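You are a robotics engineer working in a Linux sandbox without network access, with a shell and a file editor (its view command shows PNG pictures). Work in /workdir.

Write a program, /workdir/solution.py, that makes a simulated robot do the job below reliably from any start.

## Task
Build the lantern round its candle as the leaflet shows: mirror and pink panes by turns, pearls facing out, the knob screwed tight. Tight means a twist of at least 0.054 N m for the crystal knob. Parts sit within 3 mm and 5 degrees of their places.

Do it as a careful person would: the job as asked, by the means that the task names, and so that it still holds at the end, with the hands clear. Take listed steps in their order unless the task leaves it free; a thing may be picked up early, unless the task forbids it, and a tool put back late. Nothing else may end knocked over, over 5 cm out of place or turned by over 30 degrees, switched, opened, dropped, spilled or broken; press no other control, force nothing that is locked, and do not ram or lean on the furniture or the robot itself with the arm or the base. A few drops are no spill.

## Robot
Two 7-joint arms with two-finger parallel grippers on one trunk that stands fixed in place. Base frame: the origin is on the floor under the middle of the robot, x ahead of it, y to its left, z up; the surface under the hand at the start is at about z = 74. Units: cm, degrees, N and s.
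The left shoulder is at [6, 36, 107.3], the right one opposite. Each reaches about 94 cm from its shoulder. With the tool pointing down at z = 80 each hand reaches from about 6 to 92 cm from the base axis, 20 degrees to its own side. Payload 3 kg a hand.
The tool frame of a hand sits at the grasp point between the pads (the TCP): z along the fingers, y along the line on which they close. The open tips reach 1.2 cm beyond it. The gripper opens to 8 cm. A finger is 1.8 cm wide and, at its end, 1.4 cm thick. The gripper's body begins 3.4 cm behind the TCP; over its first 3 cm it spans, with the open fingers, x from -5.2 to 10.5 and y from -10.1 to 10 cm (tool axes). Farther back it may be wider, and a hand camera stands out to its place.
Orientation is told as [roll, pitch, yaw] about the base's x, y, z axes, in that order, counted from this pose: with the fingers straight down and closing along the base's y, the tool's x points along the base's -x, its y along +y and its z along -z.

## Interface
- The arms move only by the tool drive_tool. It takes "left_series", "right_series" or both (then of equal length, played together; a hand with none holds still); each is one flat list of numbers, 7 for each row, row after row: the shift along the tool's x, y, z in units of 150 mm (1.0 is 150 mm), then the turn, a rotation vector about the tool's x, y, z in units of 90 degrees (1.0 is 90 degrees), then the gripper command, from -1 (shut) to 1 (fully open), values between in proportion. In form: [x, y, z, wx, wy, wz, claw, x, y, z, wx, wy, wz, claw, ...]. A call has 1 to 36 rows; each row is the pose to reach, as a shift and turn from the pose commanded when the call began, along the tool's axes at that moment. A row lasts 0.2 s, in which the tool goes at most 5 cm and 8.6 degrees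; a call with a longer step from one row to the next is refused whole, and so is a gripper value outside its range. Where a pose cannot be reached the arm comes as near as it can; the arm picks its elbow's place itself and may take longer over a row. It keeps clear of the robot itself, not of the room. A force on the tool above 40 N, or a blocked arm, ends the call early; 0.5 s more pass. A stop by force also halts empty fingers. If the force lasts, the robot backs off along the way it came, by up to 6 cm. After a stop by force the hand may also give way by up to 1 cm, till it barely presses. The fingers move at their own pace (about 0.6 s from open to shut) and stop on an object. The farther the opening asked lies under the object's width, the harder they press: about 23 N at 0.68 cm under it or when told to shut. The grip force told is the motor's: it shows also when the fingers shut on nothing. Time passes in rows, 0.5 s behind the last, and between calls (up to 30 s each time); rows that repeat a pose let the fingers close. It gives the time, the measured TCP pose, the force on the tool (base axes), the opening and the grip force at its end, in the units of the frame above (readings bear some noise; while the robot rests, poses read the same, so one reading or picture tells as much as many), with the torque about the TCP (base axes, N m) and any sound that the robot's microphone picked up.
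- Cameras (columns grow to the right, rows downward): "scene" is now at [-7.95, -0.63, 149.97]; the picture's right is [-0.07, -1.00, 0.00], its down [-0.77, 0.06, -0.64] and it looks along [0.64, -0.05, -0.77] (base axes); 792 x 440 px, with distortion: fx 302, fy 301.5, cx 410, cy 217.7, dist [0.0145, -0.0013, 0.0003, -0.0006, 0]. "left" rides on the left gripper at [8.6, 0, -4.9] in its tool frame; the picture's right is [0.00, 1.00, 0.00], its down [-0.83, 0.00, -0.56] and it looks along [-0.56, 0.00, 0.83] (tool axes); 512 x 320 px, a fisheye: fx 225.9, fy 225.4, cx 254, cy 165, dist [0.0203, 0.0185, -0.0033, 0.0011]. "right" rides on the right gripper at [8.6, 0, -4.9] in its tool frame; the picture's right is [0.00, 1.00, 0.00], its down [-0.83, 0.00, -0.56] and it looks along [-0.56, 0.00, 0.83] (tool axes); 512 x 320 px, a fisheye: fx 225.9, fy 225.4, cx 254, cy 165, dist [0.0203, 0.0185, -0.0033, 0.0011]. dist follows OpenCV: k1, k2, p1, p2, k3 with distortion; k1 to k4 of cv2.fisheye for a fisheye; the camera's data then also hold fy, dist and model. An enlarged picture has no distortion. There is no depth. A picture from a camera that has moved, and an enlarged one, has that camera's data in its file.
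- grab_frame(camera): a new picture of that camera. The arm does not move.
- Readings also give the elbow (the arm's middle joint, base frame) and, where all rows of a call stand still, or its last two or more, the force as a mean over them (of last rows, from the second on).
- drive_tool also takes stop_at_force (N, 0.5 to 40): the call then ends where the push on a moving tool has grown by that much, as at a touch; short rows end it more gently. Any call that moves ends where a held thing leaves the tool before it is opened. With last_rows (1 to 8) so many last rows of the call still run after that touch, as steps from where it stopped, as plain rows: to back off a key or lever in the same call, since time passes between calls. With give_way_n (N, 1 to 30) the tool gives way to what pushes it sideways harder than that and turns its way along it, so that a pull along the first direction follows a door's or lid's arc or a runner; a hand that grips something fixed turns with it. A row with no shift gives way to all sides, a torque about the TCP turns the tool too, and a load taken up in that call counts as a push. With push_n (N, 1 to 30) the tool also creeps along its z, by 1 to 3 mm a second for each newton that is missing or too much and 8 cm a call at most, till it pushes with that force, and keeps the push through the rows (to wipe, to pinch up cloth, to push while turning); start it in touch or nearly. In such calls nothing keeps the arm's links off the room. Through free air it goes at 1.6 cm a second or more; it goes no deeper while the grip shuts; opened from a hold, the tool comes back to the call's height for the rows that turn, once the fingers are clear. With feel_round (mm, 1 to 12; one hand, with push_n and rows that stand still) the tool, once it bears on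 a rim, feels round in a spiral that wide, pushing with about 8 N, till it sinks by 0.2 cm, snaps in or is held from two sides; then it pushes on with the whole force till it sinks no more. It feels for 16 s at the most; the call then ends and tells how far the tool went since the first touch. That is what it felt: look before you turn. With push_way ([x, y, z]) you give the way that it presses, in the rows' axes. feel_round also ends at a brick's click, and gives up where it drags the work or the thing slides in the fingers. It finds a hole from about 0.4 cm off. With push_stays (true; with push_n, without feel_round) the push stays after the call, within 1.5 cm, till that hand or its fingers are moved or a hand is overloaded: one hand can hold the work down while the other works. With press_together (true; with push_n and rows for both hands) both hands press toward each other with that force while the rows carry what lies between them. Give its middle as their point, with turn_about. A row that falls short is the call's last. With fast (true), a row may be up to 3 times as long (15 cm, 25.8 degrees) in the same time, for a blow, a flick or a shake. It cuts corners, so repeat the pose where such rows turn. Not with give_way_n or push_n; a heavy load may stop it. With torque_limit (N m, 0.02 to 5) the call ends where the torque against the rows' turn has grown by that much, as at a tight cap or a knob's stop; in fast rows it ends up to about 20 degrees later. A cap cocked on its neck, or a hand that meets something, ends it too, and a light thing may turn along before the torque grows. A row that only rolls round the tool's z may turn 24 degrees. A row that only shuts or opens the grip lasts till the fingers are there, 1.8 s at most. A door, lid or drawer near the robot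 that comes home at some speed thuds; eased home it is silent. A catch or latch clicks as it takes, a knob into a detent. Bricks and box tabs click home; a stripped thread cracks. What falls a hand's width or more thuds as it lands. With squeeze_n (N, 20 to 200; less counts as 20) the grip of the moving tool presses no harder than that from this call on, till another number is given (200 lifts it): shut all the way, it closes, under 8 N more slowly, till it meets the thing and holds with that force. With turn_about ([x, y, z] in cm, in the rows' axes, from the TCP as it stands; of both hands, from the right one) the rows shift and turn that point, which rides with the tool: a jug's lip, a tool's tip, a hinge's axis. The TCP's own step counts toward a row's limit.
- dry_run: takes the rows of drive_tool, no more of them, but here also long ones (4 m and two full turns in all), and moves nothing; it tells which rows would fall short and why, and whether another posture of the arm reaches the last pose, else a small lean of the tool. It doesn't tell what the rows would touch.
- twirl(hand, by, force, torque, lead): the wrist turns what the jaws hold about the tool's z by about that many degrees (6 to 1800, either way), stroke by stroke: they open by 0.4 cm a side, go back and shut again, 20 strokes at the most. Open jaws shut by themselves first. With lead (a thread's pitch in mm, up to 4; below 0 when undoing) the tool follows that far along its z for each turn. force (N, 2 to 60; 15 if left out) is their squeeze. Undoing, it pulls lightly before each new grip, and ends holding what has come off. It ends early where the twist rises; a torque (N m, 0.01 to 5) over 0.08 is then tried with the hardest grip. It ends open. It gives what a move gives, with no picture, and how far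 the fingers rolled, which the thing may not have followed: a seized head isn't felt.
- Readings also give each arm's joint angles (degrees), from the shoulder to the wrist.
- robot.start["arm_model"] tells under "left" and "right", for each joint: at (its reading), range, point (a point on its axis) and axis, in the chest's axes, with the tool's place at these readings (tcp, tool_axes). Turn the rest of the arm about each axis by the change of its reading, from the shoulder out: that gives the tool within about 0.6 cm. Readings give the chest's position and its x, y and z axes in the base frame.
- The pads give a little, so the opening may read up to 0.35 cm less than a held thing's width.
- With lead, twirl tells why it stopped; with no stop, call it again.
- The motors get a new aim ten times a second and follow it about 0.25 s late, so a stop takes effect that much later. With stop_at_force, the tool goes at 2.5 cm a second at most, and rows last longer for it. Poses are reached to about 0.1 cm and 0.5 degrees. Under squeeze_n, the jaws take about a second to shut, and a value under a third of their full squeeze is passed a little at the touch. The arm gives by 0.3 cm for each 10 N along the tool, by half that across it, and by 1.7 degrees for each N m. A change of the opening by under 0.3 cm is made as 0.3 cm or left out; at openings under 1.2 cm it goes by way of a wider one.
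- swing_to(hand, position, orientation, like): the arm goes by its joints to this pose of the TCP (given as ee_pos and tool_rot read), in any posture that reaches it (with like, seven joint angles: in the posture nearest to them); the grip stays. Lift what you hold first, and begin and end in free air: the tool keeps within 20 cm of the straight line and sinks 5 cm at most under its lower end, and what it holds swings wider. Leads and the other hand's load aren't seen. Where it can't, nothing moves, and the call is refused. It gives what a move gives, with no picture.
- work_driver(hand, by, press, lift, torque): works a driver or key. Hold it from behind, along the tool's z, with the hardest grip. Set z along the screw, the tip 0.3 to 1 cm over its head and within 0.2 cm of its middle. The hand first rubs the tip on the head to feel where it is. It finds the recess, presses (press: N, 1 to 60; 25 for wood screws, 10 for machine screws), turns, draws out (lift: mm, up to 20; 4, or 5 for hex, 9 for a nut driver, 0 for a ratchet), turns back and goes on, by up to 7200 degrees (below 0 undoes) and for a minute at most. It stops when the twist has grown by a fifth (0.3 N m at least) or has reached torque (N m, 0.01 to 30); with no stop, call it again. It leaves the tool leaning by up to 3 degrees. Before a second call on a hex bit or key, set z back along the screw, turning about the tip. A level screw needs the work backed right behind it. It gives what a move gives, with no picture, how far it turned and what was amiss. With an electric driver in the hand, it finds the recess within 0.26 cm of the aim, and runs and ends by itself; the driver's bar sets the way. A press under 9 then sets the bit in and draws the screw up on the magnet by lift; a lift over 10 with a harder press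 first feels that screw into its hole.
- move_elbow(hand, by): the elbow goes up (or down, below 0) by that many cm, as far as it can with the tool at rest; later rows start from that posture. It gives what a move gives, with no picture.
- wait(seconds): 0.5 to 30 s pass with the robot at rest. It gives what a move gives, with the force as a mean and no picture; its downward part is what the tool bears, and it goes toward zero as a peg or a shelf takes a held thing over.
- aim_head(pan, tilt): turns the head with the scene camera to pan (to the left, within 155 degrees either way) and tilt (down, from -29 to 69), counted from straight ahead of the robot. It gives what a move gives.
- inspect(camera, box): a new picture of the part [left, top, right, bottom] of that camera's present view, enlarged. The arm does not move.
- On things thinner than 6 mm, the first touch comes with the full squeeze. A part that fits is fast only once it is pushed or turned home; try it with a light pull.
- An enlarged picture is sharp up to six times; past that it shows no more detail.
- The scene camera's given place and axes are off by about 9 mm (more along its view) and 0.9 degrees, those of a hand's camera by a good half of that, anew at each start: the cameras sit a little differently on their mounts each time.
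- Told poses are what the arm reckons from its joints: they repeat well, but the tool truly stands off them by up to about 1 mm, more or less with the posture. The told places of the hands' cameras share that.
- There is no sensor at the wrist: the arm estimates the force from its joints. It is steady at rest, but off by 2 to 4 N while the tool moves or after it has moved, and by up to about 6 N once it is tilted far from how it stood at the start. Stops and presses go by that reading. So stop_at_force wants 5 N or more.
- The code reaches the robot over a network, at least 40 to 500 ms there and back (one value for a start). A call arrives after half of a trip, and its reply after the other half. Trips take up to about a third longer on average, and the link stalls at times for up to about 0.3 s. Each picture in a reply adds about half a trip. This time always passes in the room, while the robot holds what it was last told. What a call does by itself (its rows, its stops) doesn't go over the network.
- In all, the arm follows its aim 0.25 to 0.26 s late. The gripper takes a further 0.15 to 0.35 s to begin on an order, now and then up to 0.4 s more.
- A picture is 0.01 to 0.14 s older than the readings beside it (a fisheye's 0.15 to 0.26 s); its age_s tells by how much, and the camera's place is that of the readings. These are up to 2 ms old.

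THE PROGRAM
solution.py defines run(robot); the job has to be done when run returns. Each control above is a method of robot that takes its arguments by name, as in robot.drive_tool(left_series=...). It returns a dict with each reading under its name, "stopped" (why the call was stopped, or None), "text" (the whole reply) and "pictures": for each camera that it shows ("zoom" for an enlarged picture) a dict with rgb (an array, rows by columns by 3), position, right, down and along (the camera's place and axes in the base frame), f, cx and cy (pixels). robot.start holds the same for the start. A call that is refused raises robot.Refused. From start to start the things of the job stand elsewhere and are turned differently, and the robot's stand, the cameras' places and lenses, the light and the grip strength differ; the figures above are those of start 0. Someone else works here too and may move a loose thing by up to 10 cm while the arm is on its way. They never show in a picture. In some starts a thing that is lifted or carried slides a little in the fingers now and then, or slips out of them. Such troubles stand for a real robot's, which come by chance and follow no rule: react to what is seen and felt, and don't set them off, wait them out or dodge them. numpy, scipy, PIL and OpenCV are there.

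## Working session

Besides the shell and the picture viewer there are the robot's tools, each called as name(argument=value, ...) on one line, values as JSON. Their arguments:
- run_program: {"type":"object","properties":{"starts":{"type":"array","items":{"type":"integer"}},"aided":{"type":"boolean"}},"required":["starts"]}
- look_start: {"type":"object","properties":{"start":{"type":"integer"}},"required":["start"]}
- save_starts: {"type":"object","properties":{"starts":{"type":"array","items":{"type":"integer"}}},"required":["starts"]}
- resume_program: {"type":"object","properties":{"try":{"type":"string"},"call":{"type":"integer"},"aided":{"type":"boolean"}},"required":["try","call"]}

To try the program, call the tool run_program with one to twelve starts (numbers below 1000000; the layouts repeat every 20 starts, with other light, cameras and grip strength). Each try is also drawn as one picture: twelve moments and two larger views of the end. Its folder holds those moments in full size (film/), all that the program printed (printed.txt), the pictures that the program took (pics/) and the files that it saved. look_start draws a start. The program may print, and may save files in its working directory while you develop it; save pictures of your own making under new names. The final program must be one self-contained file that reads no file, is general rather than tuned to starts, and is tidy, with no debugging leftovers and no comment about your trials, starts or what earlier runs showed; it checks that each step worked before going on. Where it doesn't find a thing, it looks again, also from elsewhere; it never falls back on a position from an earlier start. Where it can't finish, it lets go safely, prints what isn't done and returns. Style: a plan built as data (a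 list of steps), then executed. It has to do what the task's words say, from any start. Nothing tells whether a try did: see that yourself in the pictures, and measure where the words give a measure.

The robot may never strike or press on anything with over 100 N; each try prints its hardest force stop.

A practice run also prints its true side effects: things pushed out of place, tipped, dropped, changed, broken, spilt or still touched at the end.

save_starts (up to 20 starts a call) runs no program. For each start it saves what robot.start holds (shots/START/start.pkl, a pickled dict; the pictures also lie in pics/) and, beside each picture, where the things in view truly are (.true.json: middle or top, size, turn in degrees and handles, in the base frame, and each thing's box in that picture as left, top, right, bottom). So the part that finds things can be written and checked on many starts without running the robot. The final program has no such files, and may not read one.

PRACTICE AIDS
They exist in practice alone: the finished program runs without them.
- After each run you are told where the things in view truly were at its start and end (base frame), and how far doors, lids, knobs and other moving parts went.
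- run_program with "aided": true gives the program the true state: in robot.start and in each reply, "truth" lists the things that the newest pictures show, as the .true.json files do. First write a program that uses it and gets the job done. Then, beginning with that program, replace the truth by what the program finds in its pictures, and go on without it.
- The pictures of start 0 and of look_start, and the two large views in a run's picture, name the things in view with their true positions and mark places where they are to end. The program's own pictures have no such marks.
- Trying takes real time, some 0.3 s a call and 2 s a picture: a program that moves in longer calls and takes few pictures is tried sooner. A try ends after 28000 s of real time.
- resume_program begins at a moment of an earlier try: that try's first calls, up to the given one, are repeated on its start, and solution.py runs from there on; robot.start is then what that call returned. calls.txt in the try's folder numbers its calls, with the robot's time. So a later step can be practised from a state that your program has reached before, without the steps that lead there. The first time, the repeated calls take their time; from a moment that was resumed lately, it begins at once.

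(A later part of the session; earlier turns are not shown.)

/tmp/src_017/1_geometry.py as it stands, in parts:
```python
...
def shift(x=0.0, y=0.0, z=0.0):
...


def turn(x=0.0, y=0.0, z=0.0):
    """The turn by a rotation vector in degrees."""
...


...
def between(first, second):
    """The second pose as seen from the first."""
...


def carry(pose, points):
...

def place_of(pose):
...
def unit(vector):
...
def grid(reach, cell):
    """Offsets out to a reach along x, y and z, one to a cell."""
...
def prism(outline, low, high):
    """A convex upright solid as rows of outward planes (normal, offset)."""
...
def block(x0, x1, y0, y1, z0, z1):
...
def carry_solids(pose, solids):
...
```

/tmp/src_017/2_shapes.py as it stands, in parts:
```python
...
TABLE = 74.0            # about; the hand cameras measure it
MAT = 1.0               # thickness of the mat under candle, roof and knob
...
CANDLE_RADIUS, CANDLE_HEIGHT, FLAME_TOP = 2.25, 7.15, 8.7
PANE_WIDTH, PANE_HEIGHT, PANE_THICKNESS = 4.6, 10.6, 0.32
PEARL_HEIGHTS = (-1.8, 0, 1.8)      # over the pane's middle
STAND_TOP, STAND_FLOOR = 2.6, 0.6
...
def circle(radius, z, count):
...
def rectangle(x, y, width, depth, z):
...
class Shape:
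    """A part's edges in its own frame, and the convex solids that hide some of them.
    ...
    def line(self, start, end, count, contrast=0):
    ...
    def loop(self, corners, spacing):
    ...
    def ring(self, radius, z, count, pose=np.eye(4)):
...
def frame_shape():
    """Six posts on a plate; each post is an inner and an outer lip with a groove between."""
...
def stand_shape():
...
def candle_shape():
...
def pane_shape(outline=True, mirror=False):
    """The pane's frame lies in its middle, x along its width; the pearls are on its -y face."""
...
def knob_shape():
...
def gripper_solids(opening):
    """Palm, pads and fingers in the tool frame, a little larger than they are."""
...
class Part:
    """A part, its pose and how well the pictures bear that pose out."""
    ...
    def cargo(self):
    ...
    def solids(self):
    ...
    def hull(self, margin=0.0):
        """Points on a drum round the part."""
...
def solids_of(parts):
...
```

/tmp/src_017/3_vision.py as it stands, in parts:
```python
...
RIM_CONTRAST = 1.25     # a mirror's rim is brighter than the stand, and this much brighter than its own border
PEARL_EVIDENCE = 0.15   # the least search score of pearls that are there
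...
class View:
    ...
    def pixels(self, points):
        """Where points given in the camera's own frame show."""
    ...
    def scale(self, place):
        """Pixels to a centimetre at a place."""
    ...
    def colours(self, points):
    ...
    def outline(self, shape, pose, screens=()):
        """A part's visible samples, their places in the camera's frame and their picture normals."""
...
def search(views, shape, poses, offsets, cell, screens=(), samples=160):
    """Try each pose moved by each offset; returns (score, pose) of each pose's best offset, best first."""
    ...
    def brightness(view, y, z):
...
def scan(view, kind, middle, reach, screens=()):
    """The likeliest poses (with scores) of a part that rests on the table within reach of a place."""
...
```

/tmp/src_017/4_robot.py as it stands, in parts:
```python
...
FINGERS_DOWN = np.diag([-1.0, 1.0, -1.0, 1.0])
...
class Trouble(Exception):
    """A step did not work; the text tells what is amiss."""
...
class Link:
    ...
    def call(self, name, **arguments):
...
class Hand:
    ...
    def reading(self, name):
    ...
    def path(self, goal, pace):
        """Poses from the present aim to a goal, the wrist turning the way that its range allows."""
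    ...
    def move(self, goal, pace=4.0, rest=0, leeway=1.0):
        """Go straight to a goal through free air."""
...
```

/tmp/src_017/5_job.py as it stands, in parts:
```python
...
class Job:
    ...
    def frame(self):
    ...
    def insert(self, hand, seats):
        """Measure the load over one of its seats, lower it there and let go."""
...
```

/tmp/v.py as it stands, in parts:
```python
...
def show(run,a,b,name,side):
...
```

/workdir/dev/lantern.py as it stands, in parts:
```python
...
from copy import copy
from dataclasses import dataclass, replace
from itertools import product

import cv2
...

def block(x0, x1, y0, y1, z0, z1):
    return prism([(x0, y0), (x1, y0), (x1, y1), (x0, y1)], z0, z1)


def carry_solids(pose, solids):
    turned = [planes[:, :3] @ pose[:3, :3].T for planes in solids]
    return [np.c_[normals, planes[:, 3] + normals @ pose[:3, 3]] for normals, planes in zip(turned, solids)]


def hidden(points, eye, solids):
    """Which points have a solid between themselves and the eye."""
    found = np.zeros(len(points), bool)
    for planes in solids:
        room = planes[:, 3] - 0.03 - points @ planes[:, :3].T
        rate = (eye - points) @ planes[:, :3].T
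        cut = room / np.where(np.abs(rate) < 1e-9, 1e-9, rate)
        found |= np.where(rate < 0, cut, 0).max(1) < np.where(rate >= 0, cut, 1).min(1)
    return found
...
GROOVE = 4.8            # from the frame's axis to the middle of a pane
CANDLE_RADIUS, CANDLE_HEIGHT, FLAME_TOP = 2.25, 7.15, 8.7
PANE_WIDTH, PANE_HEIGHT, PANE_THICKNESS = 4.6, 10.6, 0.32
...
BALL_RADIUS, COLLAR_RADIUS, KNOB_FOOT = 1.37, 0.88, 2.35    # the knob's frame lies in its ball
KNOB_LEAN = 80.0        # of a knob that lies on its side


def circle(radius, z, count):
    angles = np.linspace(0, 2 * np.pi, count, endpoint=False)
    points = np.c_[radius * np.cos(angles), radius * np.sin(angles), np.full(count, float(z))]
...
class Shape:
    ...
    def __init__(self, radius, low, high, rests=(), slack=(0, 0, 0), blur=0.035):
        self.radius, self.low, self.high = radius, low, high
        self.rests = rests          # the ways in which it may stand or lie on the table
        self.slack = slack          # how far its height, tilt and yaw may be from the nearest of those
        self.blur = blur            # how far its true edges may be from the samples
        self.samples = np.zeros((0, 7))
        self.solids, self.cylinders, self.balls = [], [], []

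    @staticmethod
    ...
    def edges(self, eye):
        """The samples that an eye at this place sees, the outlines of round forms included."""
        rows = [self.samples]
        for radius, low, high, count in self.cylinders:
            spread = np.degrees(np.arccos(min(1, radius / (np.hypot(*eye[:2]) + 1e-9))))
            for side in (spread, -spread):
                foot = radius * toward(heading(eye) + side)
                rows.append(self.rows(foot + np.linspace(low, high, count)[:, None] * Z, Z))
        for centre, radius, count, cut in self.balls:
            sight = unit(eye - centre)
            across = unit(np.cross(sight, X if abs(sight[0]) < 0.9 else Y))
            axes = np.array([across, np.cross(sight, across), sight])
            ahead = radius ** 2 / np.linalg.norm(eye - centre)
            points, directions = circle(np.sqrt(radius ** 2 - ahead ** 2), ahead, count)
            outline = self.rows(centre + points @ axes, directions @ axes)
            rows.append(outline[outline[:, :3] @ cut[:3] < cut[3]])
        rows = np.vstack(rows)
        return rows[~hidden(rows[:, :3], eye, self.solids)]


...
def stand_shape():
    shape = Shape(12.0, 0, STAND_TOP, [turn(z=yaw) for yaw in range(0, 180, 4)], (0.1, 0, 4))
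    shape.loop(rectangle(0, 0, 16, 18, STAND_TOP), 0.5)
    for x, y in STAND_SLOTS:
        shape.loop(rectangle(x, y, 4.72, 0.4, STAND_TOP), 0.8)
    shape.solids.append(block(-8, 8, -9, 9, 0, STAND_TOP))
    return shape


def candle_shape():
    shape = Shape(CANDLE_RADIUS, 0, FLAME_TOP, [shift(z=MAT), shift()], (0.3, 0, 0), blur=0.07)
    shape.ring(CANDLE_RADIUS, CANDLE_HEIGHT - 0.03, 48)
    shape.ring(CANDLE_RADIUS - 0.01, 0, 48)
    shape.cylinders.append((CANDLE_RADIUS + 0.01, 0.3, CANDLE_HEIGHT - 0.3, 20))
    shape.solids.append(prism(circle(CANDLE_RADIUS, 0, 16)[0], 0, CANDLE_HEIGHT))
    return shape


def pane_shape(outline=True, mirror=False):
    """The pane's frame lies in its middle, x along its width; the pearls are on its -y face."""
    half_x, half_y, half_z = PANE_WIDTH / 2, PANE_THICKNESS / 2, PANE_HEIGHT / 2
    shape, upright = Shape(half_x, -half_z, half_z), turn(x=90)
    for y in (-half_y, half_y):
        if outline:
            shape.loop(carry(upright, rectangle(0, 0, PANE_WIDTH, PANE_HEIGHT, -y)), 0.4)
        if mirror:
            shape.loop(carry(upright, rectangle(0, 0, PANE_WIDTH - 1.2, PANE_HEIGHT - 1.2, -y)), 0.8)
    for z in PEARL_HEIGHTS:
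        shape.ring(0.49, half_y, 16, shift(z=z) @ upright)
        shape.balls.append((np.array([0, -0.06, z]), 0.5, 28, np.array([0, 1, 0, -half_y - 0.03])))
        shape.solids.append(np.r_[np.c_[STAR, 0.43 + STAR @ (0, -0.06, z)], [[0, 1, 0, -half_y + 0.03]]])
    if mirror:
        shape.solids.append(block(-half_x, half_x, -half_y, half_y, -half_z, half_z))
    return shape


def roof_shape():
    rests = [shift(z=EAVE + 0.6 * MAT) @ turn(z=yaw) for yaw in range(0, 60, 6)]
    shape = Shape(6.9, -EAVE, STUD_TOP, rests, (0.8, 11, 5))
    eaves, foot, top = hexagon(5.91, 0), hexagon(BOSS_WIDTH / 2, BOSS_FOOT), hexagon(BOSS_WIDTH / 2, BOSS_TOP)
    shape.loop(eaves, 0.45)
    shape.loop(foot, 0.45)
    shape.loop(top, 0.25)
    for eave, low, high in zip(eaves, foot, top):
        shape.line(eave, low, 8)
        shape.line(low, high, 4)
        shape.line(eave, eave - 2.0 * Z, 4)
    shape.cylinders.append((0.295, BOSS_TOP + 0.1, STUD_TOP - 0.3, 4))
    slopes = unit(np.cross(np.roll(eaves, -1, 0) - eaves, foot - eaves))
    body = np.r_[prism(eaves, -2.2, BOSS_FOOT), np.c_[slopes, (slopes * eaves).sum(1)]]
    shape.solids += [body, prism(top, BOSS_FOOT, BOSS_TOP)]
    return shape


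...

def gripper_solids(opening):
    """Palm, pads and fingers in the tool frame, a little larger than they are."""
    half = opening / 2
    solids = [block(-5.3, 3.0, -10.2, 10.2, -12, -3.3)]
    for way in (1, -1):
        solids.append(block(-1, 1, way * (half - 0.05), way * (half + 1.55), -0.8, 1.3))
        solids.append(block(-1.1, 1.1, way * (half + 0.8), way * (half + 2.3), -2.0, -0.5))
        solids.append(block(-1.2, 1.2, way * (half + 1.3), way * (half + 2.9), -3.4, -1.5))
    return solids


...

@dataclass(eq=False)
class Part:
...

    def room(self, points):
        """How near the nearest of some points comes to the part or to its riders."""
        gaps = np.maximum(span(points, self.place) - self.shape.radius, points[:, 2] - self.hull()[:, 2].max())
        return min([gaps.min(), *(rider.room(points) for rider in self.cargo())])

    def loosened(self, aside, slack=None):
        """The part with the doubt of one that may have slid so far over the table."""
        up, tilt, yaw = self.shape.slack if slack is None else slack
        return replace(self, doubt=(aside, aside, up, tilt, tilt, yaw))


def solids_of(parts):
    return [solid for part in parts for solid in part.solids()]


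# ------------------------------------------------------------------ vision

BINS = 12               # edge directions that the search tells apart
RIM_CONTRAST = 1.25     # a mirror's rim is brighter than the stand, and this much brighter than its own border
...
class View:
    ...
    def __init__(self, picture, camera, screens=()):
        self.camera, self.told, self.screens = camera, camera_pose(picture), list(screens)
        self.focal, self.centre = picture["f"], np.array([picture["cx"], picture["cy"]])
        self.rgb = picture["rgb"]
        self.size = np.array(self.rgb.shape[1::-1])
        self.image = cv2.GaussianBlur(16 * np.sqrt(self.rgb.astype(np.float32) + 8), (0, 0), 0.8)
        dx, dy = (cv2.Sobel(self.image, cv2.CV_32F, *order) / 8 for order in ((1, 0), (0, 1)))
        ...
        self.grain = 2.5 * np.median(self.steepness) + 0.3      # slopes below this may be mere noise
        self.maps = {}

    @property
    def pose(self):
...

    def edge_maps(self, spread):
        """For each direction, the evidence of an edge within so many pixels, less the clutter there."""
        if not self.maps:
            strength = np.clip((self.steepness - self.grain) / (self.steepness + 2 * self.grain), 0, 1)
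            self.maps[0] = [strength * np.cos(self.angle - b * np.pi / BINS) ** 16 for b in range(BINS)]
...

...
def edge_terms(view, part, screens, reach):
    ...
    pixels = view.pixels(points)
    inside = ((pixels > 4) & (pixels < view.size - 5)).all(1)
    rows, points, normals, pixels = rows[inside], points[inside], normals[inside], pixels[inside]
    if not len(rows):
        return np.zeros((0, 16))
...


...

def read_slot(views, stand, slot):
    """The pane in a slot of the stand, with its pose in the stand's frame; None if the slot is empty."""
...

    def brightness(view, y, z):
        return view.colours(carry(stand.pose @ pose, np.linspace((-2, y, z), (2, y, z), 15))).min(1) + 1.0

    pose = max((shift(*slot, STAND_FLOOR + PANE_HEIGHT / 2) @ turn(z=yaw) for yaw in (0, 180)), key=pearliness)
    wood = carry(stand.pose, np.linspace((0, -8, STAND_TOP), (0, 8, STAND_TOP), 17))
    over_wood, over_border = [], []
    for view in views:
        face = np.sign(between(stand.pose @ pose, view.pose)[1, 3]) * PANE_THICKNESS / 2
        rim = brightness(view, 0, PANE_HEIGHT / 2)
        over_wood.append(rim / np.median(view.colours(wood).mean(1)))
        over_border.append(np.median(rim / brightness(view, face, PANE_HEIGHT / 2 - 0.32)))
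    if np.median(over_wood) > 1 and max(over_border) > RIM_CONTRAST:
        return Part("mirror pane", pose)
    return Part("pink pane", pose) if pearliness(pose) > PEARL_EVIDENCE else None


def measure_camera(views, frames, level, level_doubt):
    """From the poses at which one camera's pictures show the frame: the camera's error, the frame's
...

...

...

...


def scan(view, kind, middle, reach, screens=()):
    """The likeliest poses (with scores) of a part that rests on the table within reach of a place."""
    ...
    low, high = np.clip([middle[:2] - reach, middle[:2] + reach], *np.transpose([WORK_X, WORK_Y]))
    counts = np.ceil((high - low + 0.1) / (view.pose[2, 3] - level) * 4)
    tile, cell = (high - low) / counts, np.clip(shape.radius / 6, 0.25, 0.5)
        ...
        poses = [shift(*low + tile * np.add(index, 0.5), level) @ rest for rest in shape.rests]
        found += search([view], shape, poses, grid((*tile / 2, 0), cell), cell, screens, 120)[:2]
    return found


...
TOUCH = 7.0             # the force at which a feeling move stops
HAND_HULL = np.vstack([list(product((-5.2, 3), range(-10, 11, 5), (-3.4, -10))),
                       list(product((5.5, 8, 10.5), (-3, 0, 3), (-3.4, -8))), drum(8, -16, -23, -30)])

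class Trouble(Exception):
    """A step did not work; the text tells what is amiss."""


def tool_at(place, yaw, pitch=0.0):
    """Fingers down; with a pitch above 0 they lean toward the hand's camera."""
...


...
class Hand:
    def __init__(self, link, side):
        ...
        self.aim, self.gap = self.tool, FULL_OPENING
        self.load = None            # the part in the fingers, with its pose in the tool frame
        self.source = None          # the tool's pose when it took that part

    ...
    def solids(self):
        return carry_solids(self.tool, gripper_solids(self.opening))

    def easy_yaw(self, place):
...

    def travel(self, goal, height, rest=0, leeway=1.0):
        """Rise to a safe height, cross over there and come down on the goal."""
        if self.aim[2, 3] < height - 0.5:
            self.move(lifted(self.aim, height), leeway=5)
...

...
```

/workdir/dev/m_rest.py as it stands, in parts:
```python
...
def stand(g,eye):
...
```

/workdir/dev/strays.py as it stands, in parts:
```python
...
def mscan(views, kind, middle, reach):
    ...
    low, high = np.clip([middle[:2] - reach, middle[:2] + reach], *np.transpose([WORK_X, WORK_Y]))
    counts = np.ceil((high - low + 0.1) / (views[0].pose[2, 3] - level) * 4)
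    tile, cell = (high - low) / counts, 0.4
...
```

View /workdir/m.png

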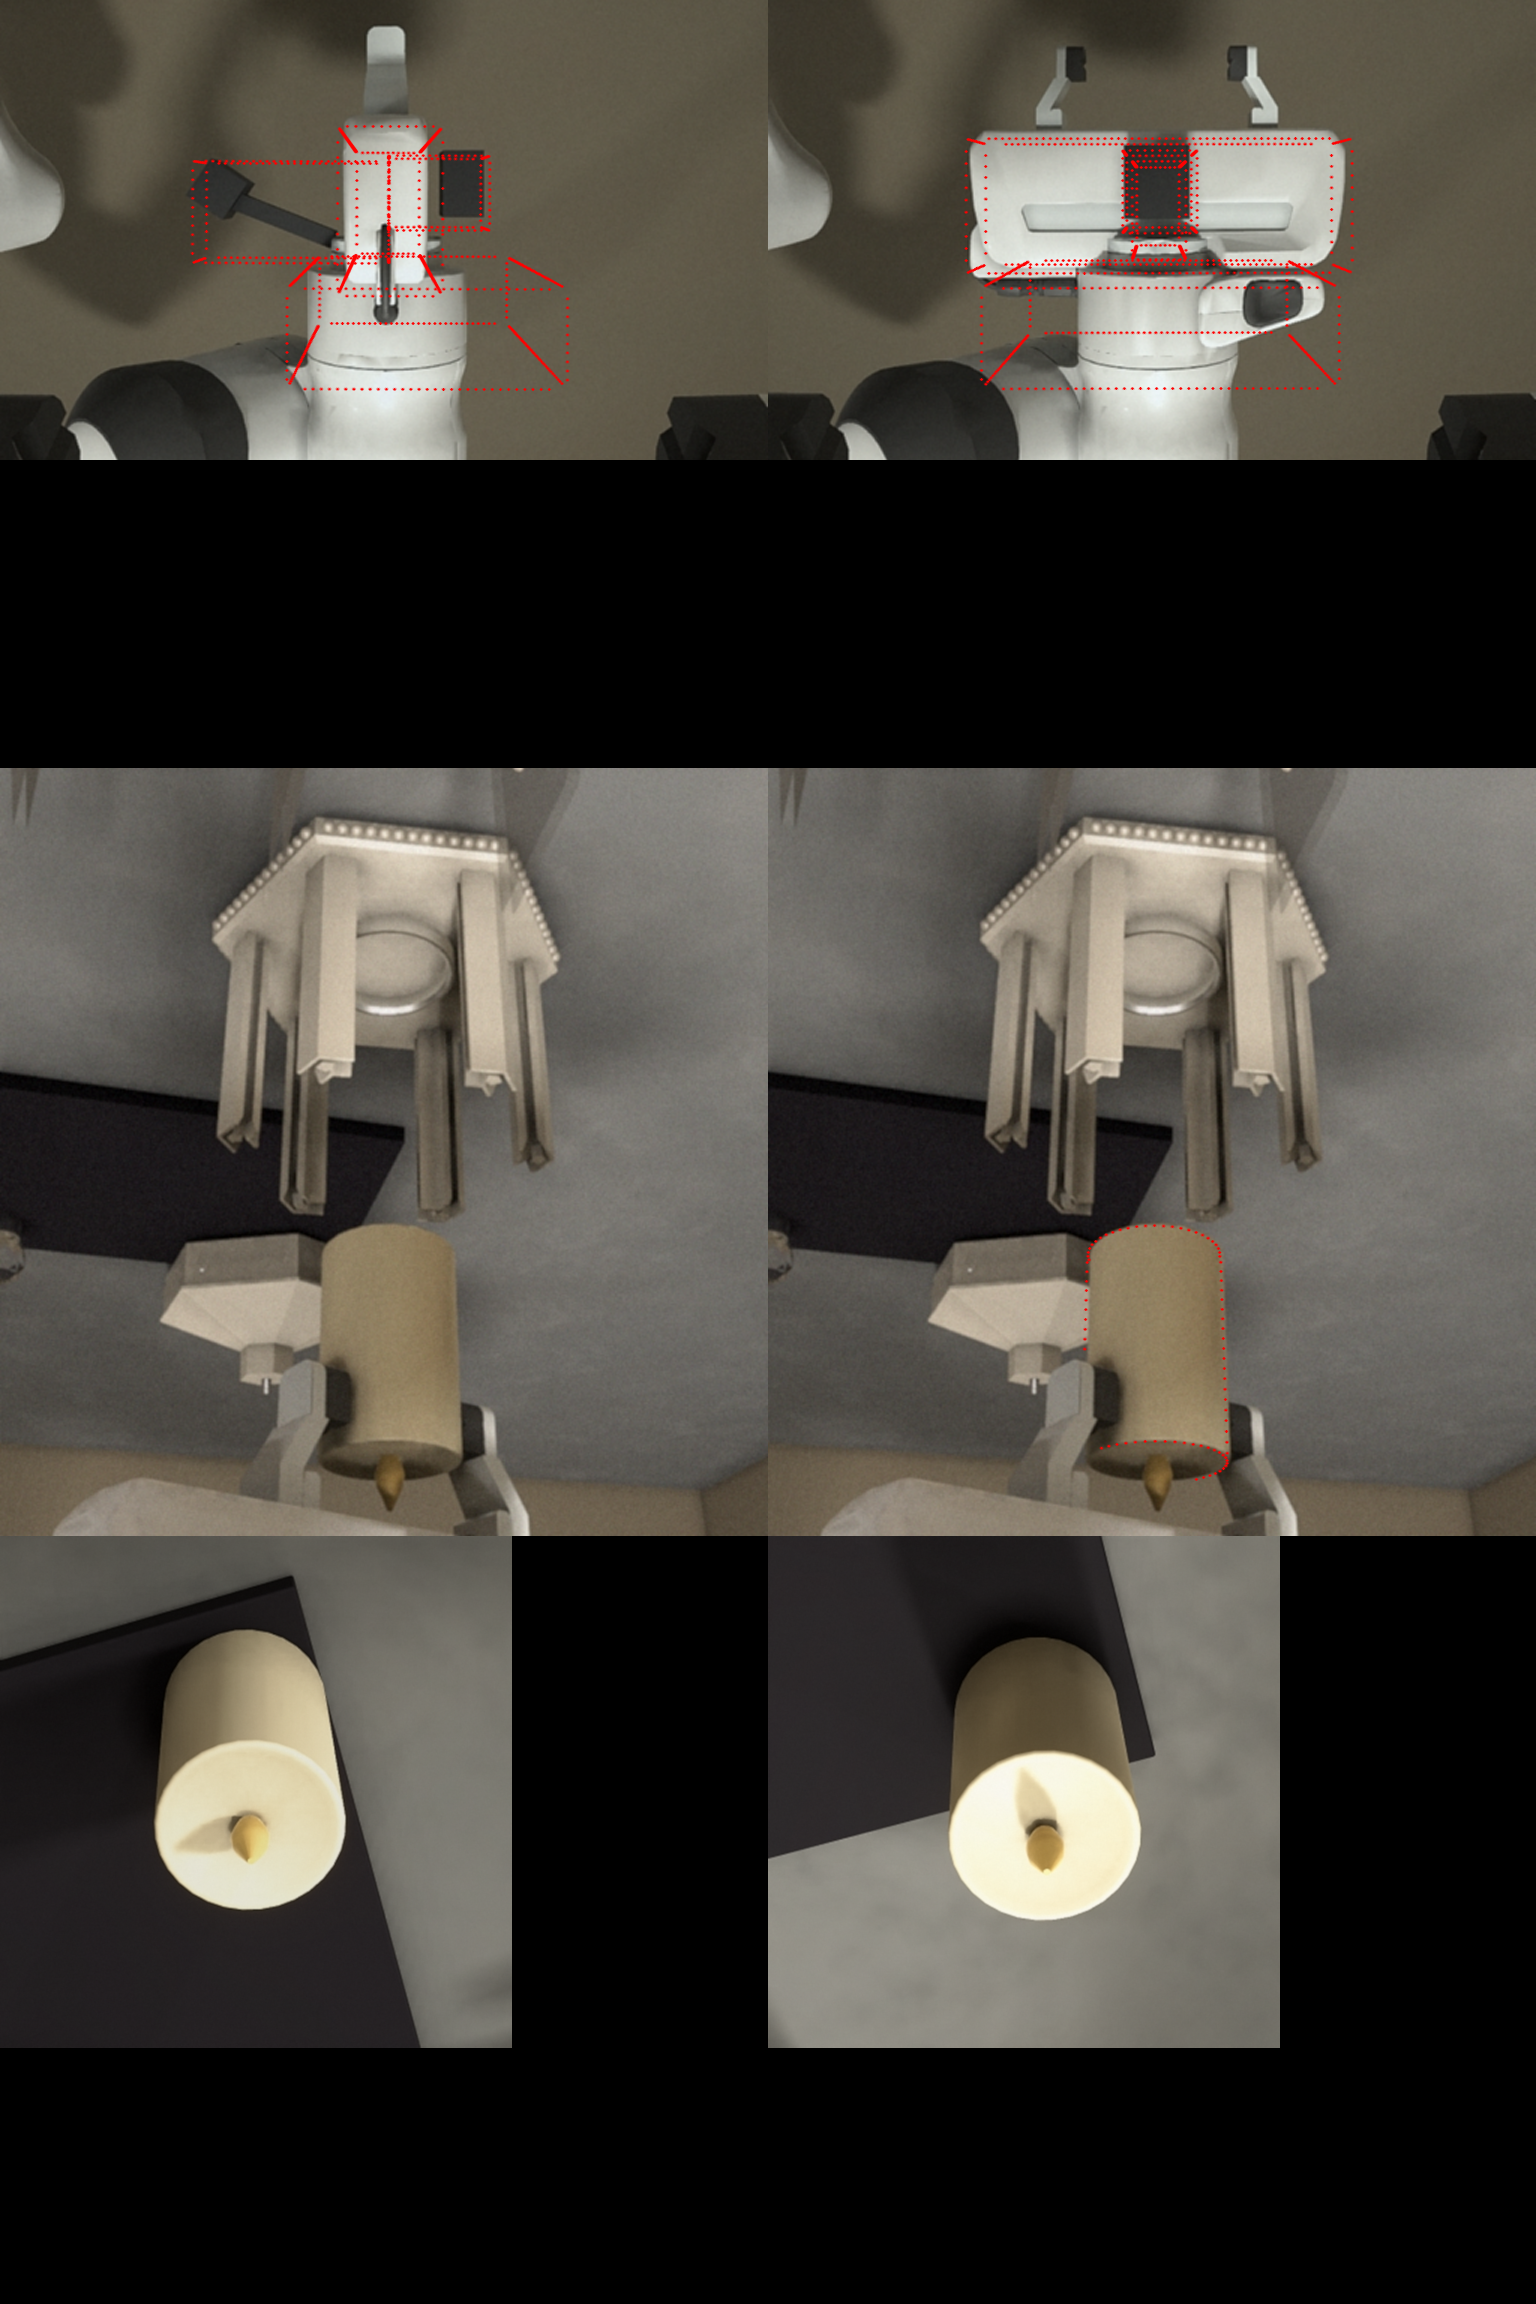

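```bash
cd /workdir && python3 - <<'E'
import sys; sys.path.insert(0,'dev'); from ed import *
# ---------------- geometry
sub(G,'from dataclasses import dataclass, replace\n','from dataclasses import dataclass, replace\nfrom functools import cached_property\n')
cut(G,'def block(','def carry_solids','''def block(x0, x1, y0, y1, z0, z1):
    return prism([(x0, y0), (x1, y0), (x1, y1), (x0, y1)], z0, z1)


def fill(x0, x1, y0, y1, z0, z1):
    """Points all through a box, its corners among them."""
    sides = [np.linspace(low, high, 2 + int((high - low) / 1.2)) for low, high in ((x0, x1), (y0, y1), (z0, z1))]
    return np.stack(np.meshgrid(*sides), -1).reshape(-1, 3)


def room(pose, boxes, points):
    """How near the nearest of some points comes to some boxes in a pose's frame; below 0 inside them."""
    points, boxes = carry(np.linalg.inv(pose), points)[:, None], np.array(boxes)
    return np.maximum(boxes[:, ::2] - points, points - boxes[:, 1::2]).max(2).min()


''')
# ---------------- shapes
sub(S,'CANDLE_RADIUS, CANDLE_HEIGHT, FLAME_TOP = 2.25, 7.15, 8.7','CANDLE_RADIUS, CANDLE_HEIGHT, FLAME_HEIGHT = 2.25, 7.15, 1.55')
sub(S,'KNOB_LEAN = 80.0        # of a knob that lies on its side\n','''KNOB_LEAN = 80.0        # of a knob that lies on its side
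# Boxes in the tool frame (from and to in x, y and z), a little larger than what they stand for.
PALM = [(-2.2, 2.2, -10.3, 10.3, -10.5, -3.3), (-5.4, 0, -1.8, 1.8, -8.2, -4.1)]
HAND_BODY = [*PALM, (0, 10.6, -1.5, 1.5, -10, -4.4), (-8, 5, -8, 8, -30, -10.5)]      # with camera and wrist
''')
sub(S,'''        self.samples = np.zeros((0, 7))
        self.solids, self.cylinders, self.balls = [], [], []
''','''        self.thin = False           # it is known by its outline alone, which tells nothing from the side
        self.samples, self.filling = np.zeros((0, 7)), np.zeros((0, 3))
        self.solids, self.cylinders, self.balls = [], [], []

    @cached_property
    def skin(self):
        """The points that a hand has to keep clear of."""
        return np.r_[self.samples[:, :3], self.filling]
''')
sub(S,'''        rows = [self.samples]
        for radius, low''','''        if self.thin and abs(unit(eye)[1]) < 0.15:
            return self.samples[:0]
        rows = [self.samples]
        for radius, low''')
sub(S,'''    shape.solids.append(block(-8, 8, -9, 9, 0, STAND_TOP))
''','''    shape.solids.append(block(-8, 8, -9, 9, 0, STAND_TOP))
    shape.filling = fill(-8, 8, -9, 9, STAND_TOP - 1, STAND_TOP)
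''')
cut(S,'def candle_shape','def pane_shape','''def candle_shape(fallen=False):
    """The candle's frame lies in the middle of its wax."""
    half = CANDLE_HEIGHT / 2
    lying = [shift(z=CANDLE_RADIUS) @ turn(z=yaw) @ turn(x=-90) for yaw in range(0, 360, 10)]
    rests = [shift(z=level) @ rest for level in (MAT, 0) for rest in (lying if fallen else [shift(z=half)])]
    shape = Shape(CANDLE_RADIUS, -half, half + FLAME_HEIGHT, rests, (0.5, 8, 8) if fallen else (0.3, 0, 0), 0.07)
    shape.ring(CANDLE_RADIUS, half - 0.03, 48)
    shape.ring(CANDLE_RADIUS - 0.01, -half, 48)
    shape.cylinders.append((CANDLE_RADIUS + 0.01, 0.3 - half, half - 0.3, 20))
    if fallen:      # the flame tells the ends apart
        shape.cylinders.append((0.42, half + 0.35, half + 0.85, 8))
    shape.solids.append(prism(circle(CANDLE_RADIUS, 0, 16)[0], -half, half))
    return shape


''')
sub(S,'def roof_shape():','''def fallen_pane_shape(mirror=False):
    """A pane with either face up, flat or aslant, its lower end on the table or on the stand."""
    ways = [(0, 90), (0, 72), (0, 48), (STAND_TOP, 90), (STAND_TOP, 37), (STAND_TOP, 18)]
    rests = [shift(z=level + PANE_THICKNESS / 2 + PANE_HEIGHT / 2 * np.cos(np.radians(tilt)))
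             @ turn(z=yaw) @ turn(x=-tilt) for level, tilt in ways for yaw in range(0, 180 if tilt == 90 else 360, 8)]
    shape, upright = Shape(PANE_WIDTH / 2, -PANE_HEIGHT / 2, PANE_HEIGHT / 2, rests, (0.8, 12, 5), 0.05), turn(x=90)
    for less in (0, 1.2) if mirror else (0,):
        shape.loop(carry(upright, rectangle(0, 0, PANE_WIDTH - less, PANE_HEIGHT - less, PANE_THICKNESS / 2)), 0.4)
    for z in () if mirror else PEARL_HEIGHTS:
        shape.ring(0.49, 0, 20, shift(z=z) @ upright)
    shape.thin = True
    return shape


def roof_shape():''')
cut(S,'def gripper_solids','@dataclass(eq=False)','''def finger_boxes(opening):
    pieces = [(1.0, -0.05, 1.55, -0.8, 1.3), (1.1, 0.8, 2.3, -2.0, -0.5), (1.2, 1.3, 2.9, -3.4, -1.5)]
    return [(-x, x, *sorted(way * (opening / 2 + y) for y in (inner, outer)), low, high)
            for x, inner, outer, low, high in pieces for way in (1, -1)]


SHAPES = {
    "frame": frame_shape(), "stand": stand_shape(), "candle": candle_shape(), "roof": roof_shape(),
    "knob": knob_shape(), "mirror pane": pane_shape(mirror=True), "pink pane": pane_shape(),
    "pearls": pane_shape(outline=False), "fallen candle": candle_shape(fallen=True),
    "fallen mirror pane": fallen_pane_shape(mirror=True), "fallen pink pane": fallen_pane_shape(),
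}


''')
cut(S,'    def room(self, points):','    def loosened','''    def skin(self):
        return carry(self.pose, self.shape.skin)

''')
sub(S,'''def solids_of(parts):
    return [solid for part in parts for solid in part.solids()]
''','''def solids_of(parts):
    return [solid for part in parts for solid in part.solids()]


def with_riders(parts):
    return [each for part in parts for each in (part, *part.cargo())]
''')
# ---------------- vision
sub(V,'''        self.maps = {}

''','''        self.maps, self.fresh = {}, np.ones(self.angle.shape, np.uint8)

''')
sub(V,'''    def edge_maps(self, spread):''','''    def blot_out(self, parts):
        """Leave out from now on the edges of parts that are known, and all that shows of the frame."""
        for part in with_riders(parts):
            _, points, normals = self.outline(part.shape, part.pose)
            size = 0.3 * self.scale(part.place)
            for middle, along in zip(self.pixels(points), size * normals[:, ::-1] * (-1, 1)):
                cv2.line(self.fresh, (middle - along).astype(int), (middle + along).astype(int), 0, max(2, int(size)))
            if part.kind == "frame":
                corners = self.pixels(carry(np.linalg.inv(self.pose), part.hull())).astype(np.int32)
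                cv2.fillConvexPoly(self.fresh, cv2.convexHull(corners), 0)
        return self

    def edge_maps(self, spread):''')
sub(V,'strength = np.clip((self.steepness - self.grain) / (self.steepness + 2 * self.grain), 0, 1)','strength = self.fresh * np.clip((self.steepness - self.grain) / (self.steepness + 2 * self.grain), 0, 1)')
sub(V,'''    inside = ((pixels > 4) & (pixels < view.size - 5)).all(1)
''','''    inside = ((pixels > 4) & (pixels < view.size - 5)).all(1)
    inside[inside] = view.fresh[tuple(pixels[inside].round().astype(int).T[::-1])]
''')
cut(V,'def read_slot(','    def brightness','''def facing(views, pose):
    """A pane's pose, turned round if its pearls show better on the other face, and how well they show."""
    def pearliness(pose):
        view = min(views, key=lambda view: between(pose, view.pose)[1, 3])
        return search([view], SHAPES["pearls"], [pose], grid((0.1, 0.1, 0.1), 0.1), 0.1)[0][0]

    return max(((each, pearliness(each)) for each in (pose, pose @ turn(z=180))), key=lambda item: item[1])


def read_slot(views, stand, slot):
    """The pane in a slot of the stand, with its pose in the stand's frame; None if the slot is empty."""
''')
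cut(V,'    def brightness','def measure_camera','''    def brightness(view, y, z):
        return view.colours(carry(pose, np.linspace((-2, y, z), (2, y, z), 15))).min(1) + 1.0

    pose, pearls = facing(views, stand.pose @ shift(*slot, STAND_FLOOR + PANE_HEIGHT / 2))
    wood = carry(stand.pose, np.linspace((0, -8, STAND_TOP), (0, 8, STAND_TOP), 17))
    over_wood, over_border = [], []
    for view in views:
        face = np.sign(between(pose, view.pose)[1, 3]) * PANE_THICKNESS / 2
        rim = brightness(view, 0, PANE_HEIGHT / 2)
        over_wood.append(rim / np.median(view.colours(wood).mean(1)))
        over_border.append(np.median(rim / brightness(view, face, PANE_HEIGHT / 2 - 0.32)))
    if np.median(over_wood) > 1 and max(over_border) > RIM_CONTRAST:
        return Part("mirror pane", between(stand.pose, pose))
    return Part("pink pane", between(stand.pose, pose)) if pearls > PEARL_EVIDENCE else None


''')
sub(V,'def scan(view, kind, middle, reach, screens=()):','def scan(views, kind, middle, reach):')
sub(V,'(view.pose[2, 3] - level) * 4)','(views[0].pose[2, 3] - level) * 4)')
sub(V,'found += search([view], shape, poses, grid((*tile / 2, 0), cell), cell, screens, 120)[:2]','found += search(views, shape, poses, grid((*tile / 2, 0), cell), cell, samples=120)[:2]')
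# ---------------- robot
cut(R,'HAND_HULL =','class Trouble','\n\n')
sub(R,'''def tool_at(''','''class Blocked(Trouble):
    """Trying again is of no use while things stand as they do."""


def tool_at(''')
sub(R,'''        self.load = None            # the part in the fingers, with its pose in the tool frame
''','''        self.home, self.posture = tool_at((42, self.sign * 50, TABLE + 34), 0), list(self.reading("joint angles"))
        self.swung = False          # the arm is in a posture from which straight ways may fail
        self.load = None            # the part in the fingers, with its pose in the tool frame
        self.widths = None          # between which the opening lies while that part is held
''')
sub(R,'''        return carry_solids(self.tool, gripper_solids(self.opening))
''','''        return carry_solids(self.tool, [block(*box) for box in (*PALM, *finger_boxes(self.opening))])

    def skin(self):
        return carry(self.tool, np.vstack([fill(*box) for box in (*HAND_BODY, *finger_boxes(self.opening))]))
''')
sub(R,'''    def travel(self, goal, height, rest=0, leeway=1.0):
        """Rise to a safe height, cross over there and come down on the goal."""
''','''    def swing(self, goal):
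        """Go by the joints, high over the table, to a pose that may lean far."""
        angles = Rotation.from_matrix((goal @ FINGERS_DOWN)[:3, :3]).as_euler("xyz", degrees=True)
        reply = self.link.call("swing_to", hand=self.side, position=place_of(goal).tolist(),
                               orientation=angles.tolist(), like=[float(angle) for angle in self.posture])
        self.aim, self.swung = self.tool, goal is not self.home
        if reply["stopped"]:
            raise Trouble(f"the {self.side} hand did not get to {place_of(goal).round()}: {reply['stopped']}")

    def travel(self, goal, height, rest=0, leeway=1.0):
        """Rise to a safe height, cross over there and come down on the goal."""
        if self.swung:
            self.move(self.aim @ shift(z=-8), leeway=8)
            self.swing(self.home)
''')
E
grep -n "ENOUGH\|HANDLING" src/5_job.py | wc -l
```

```text
17
```

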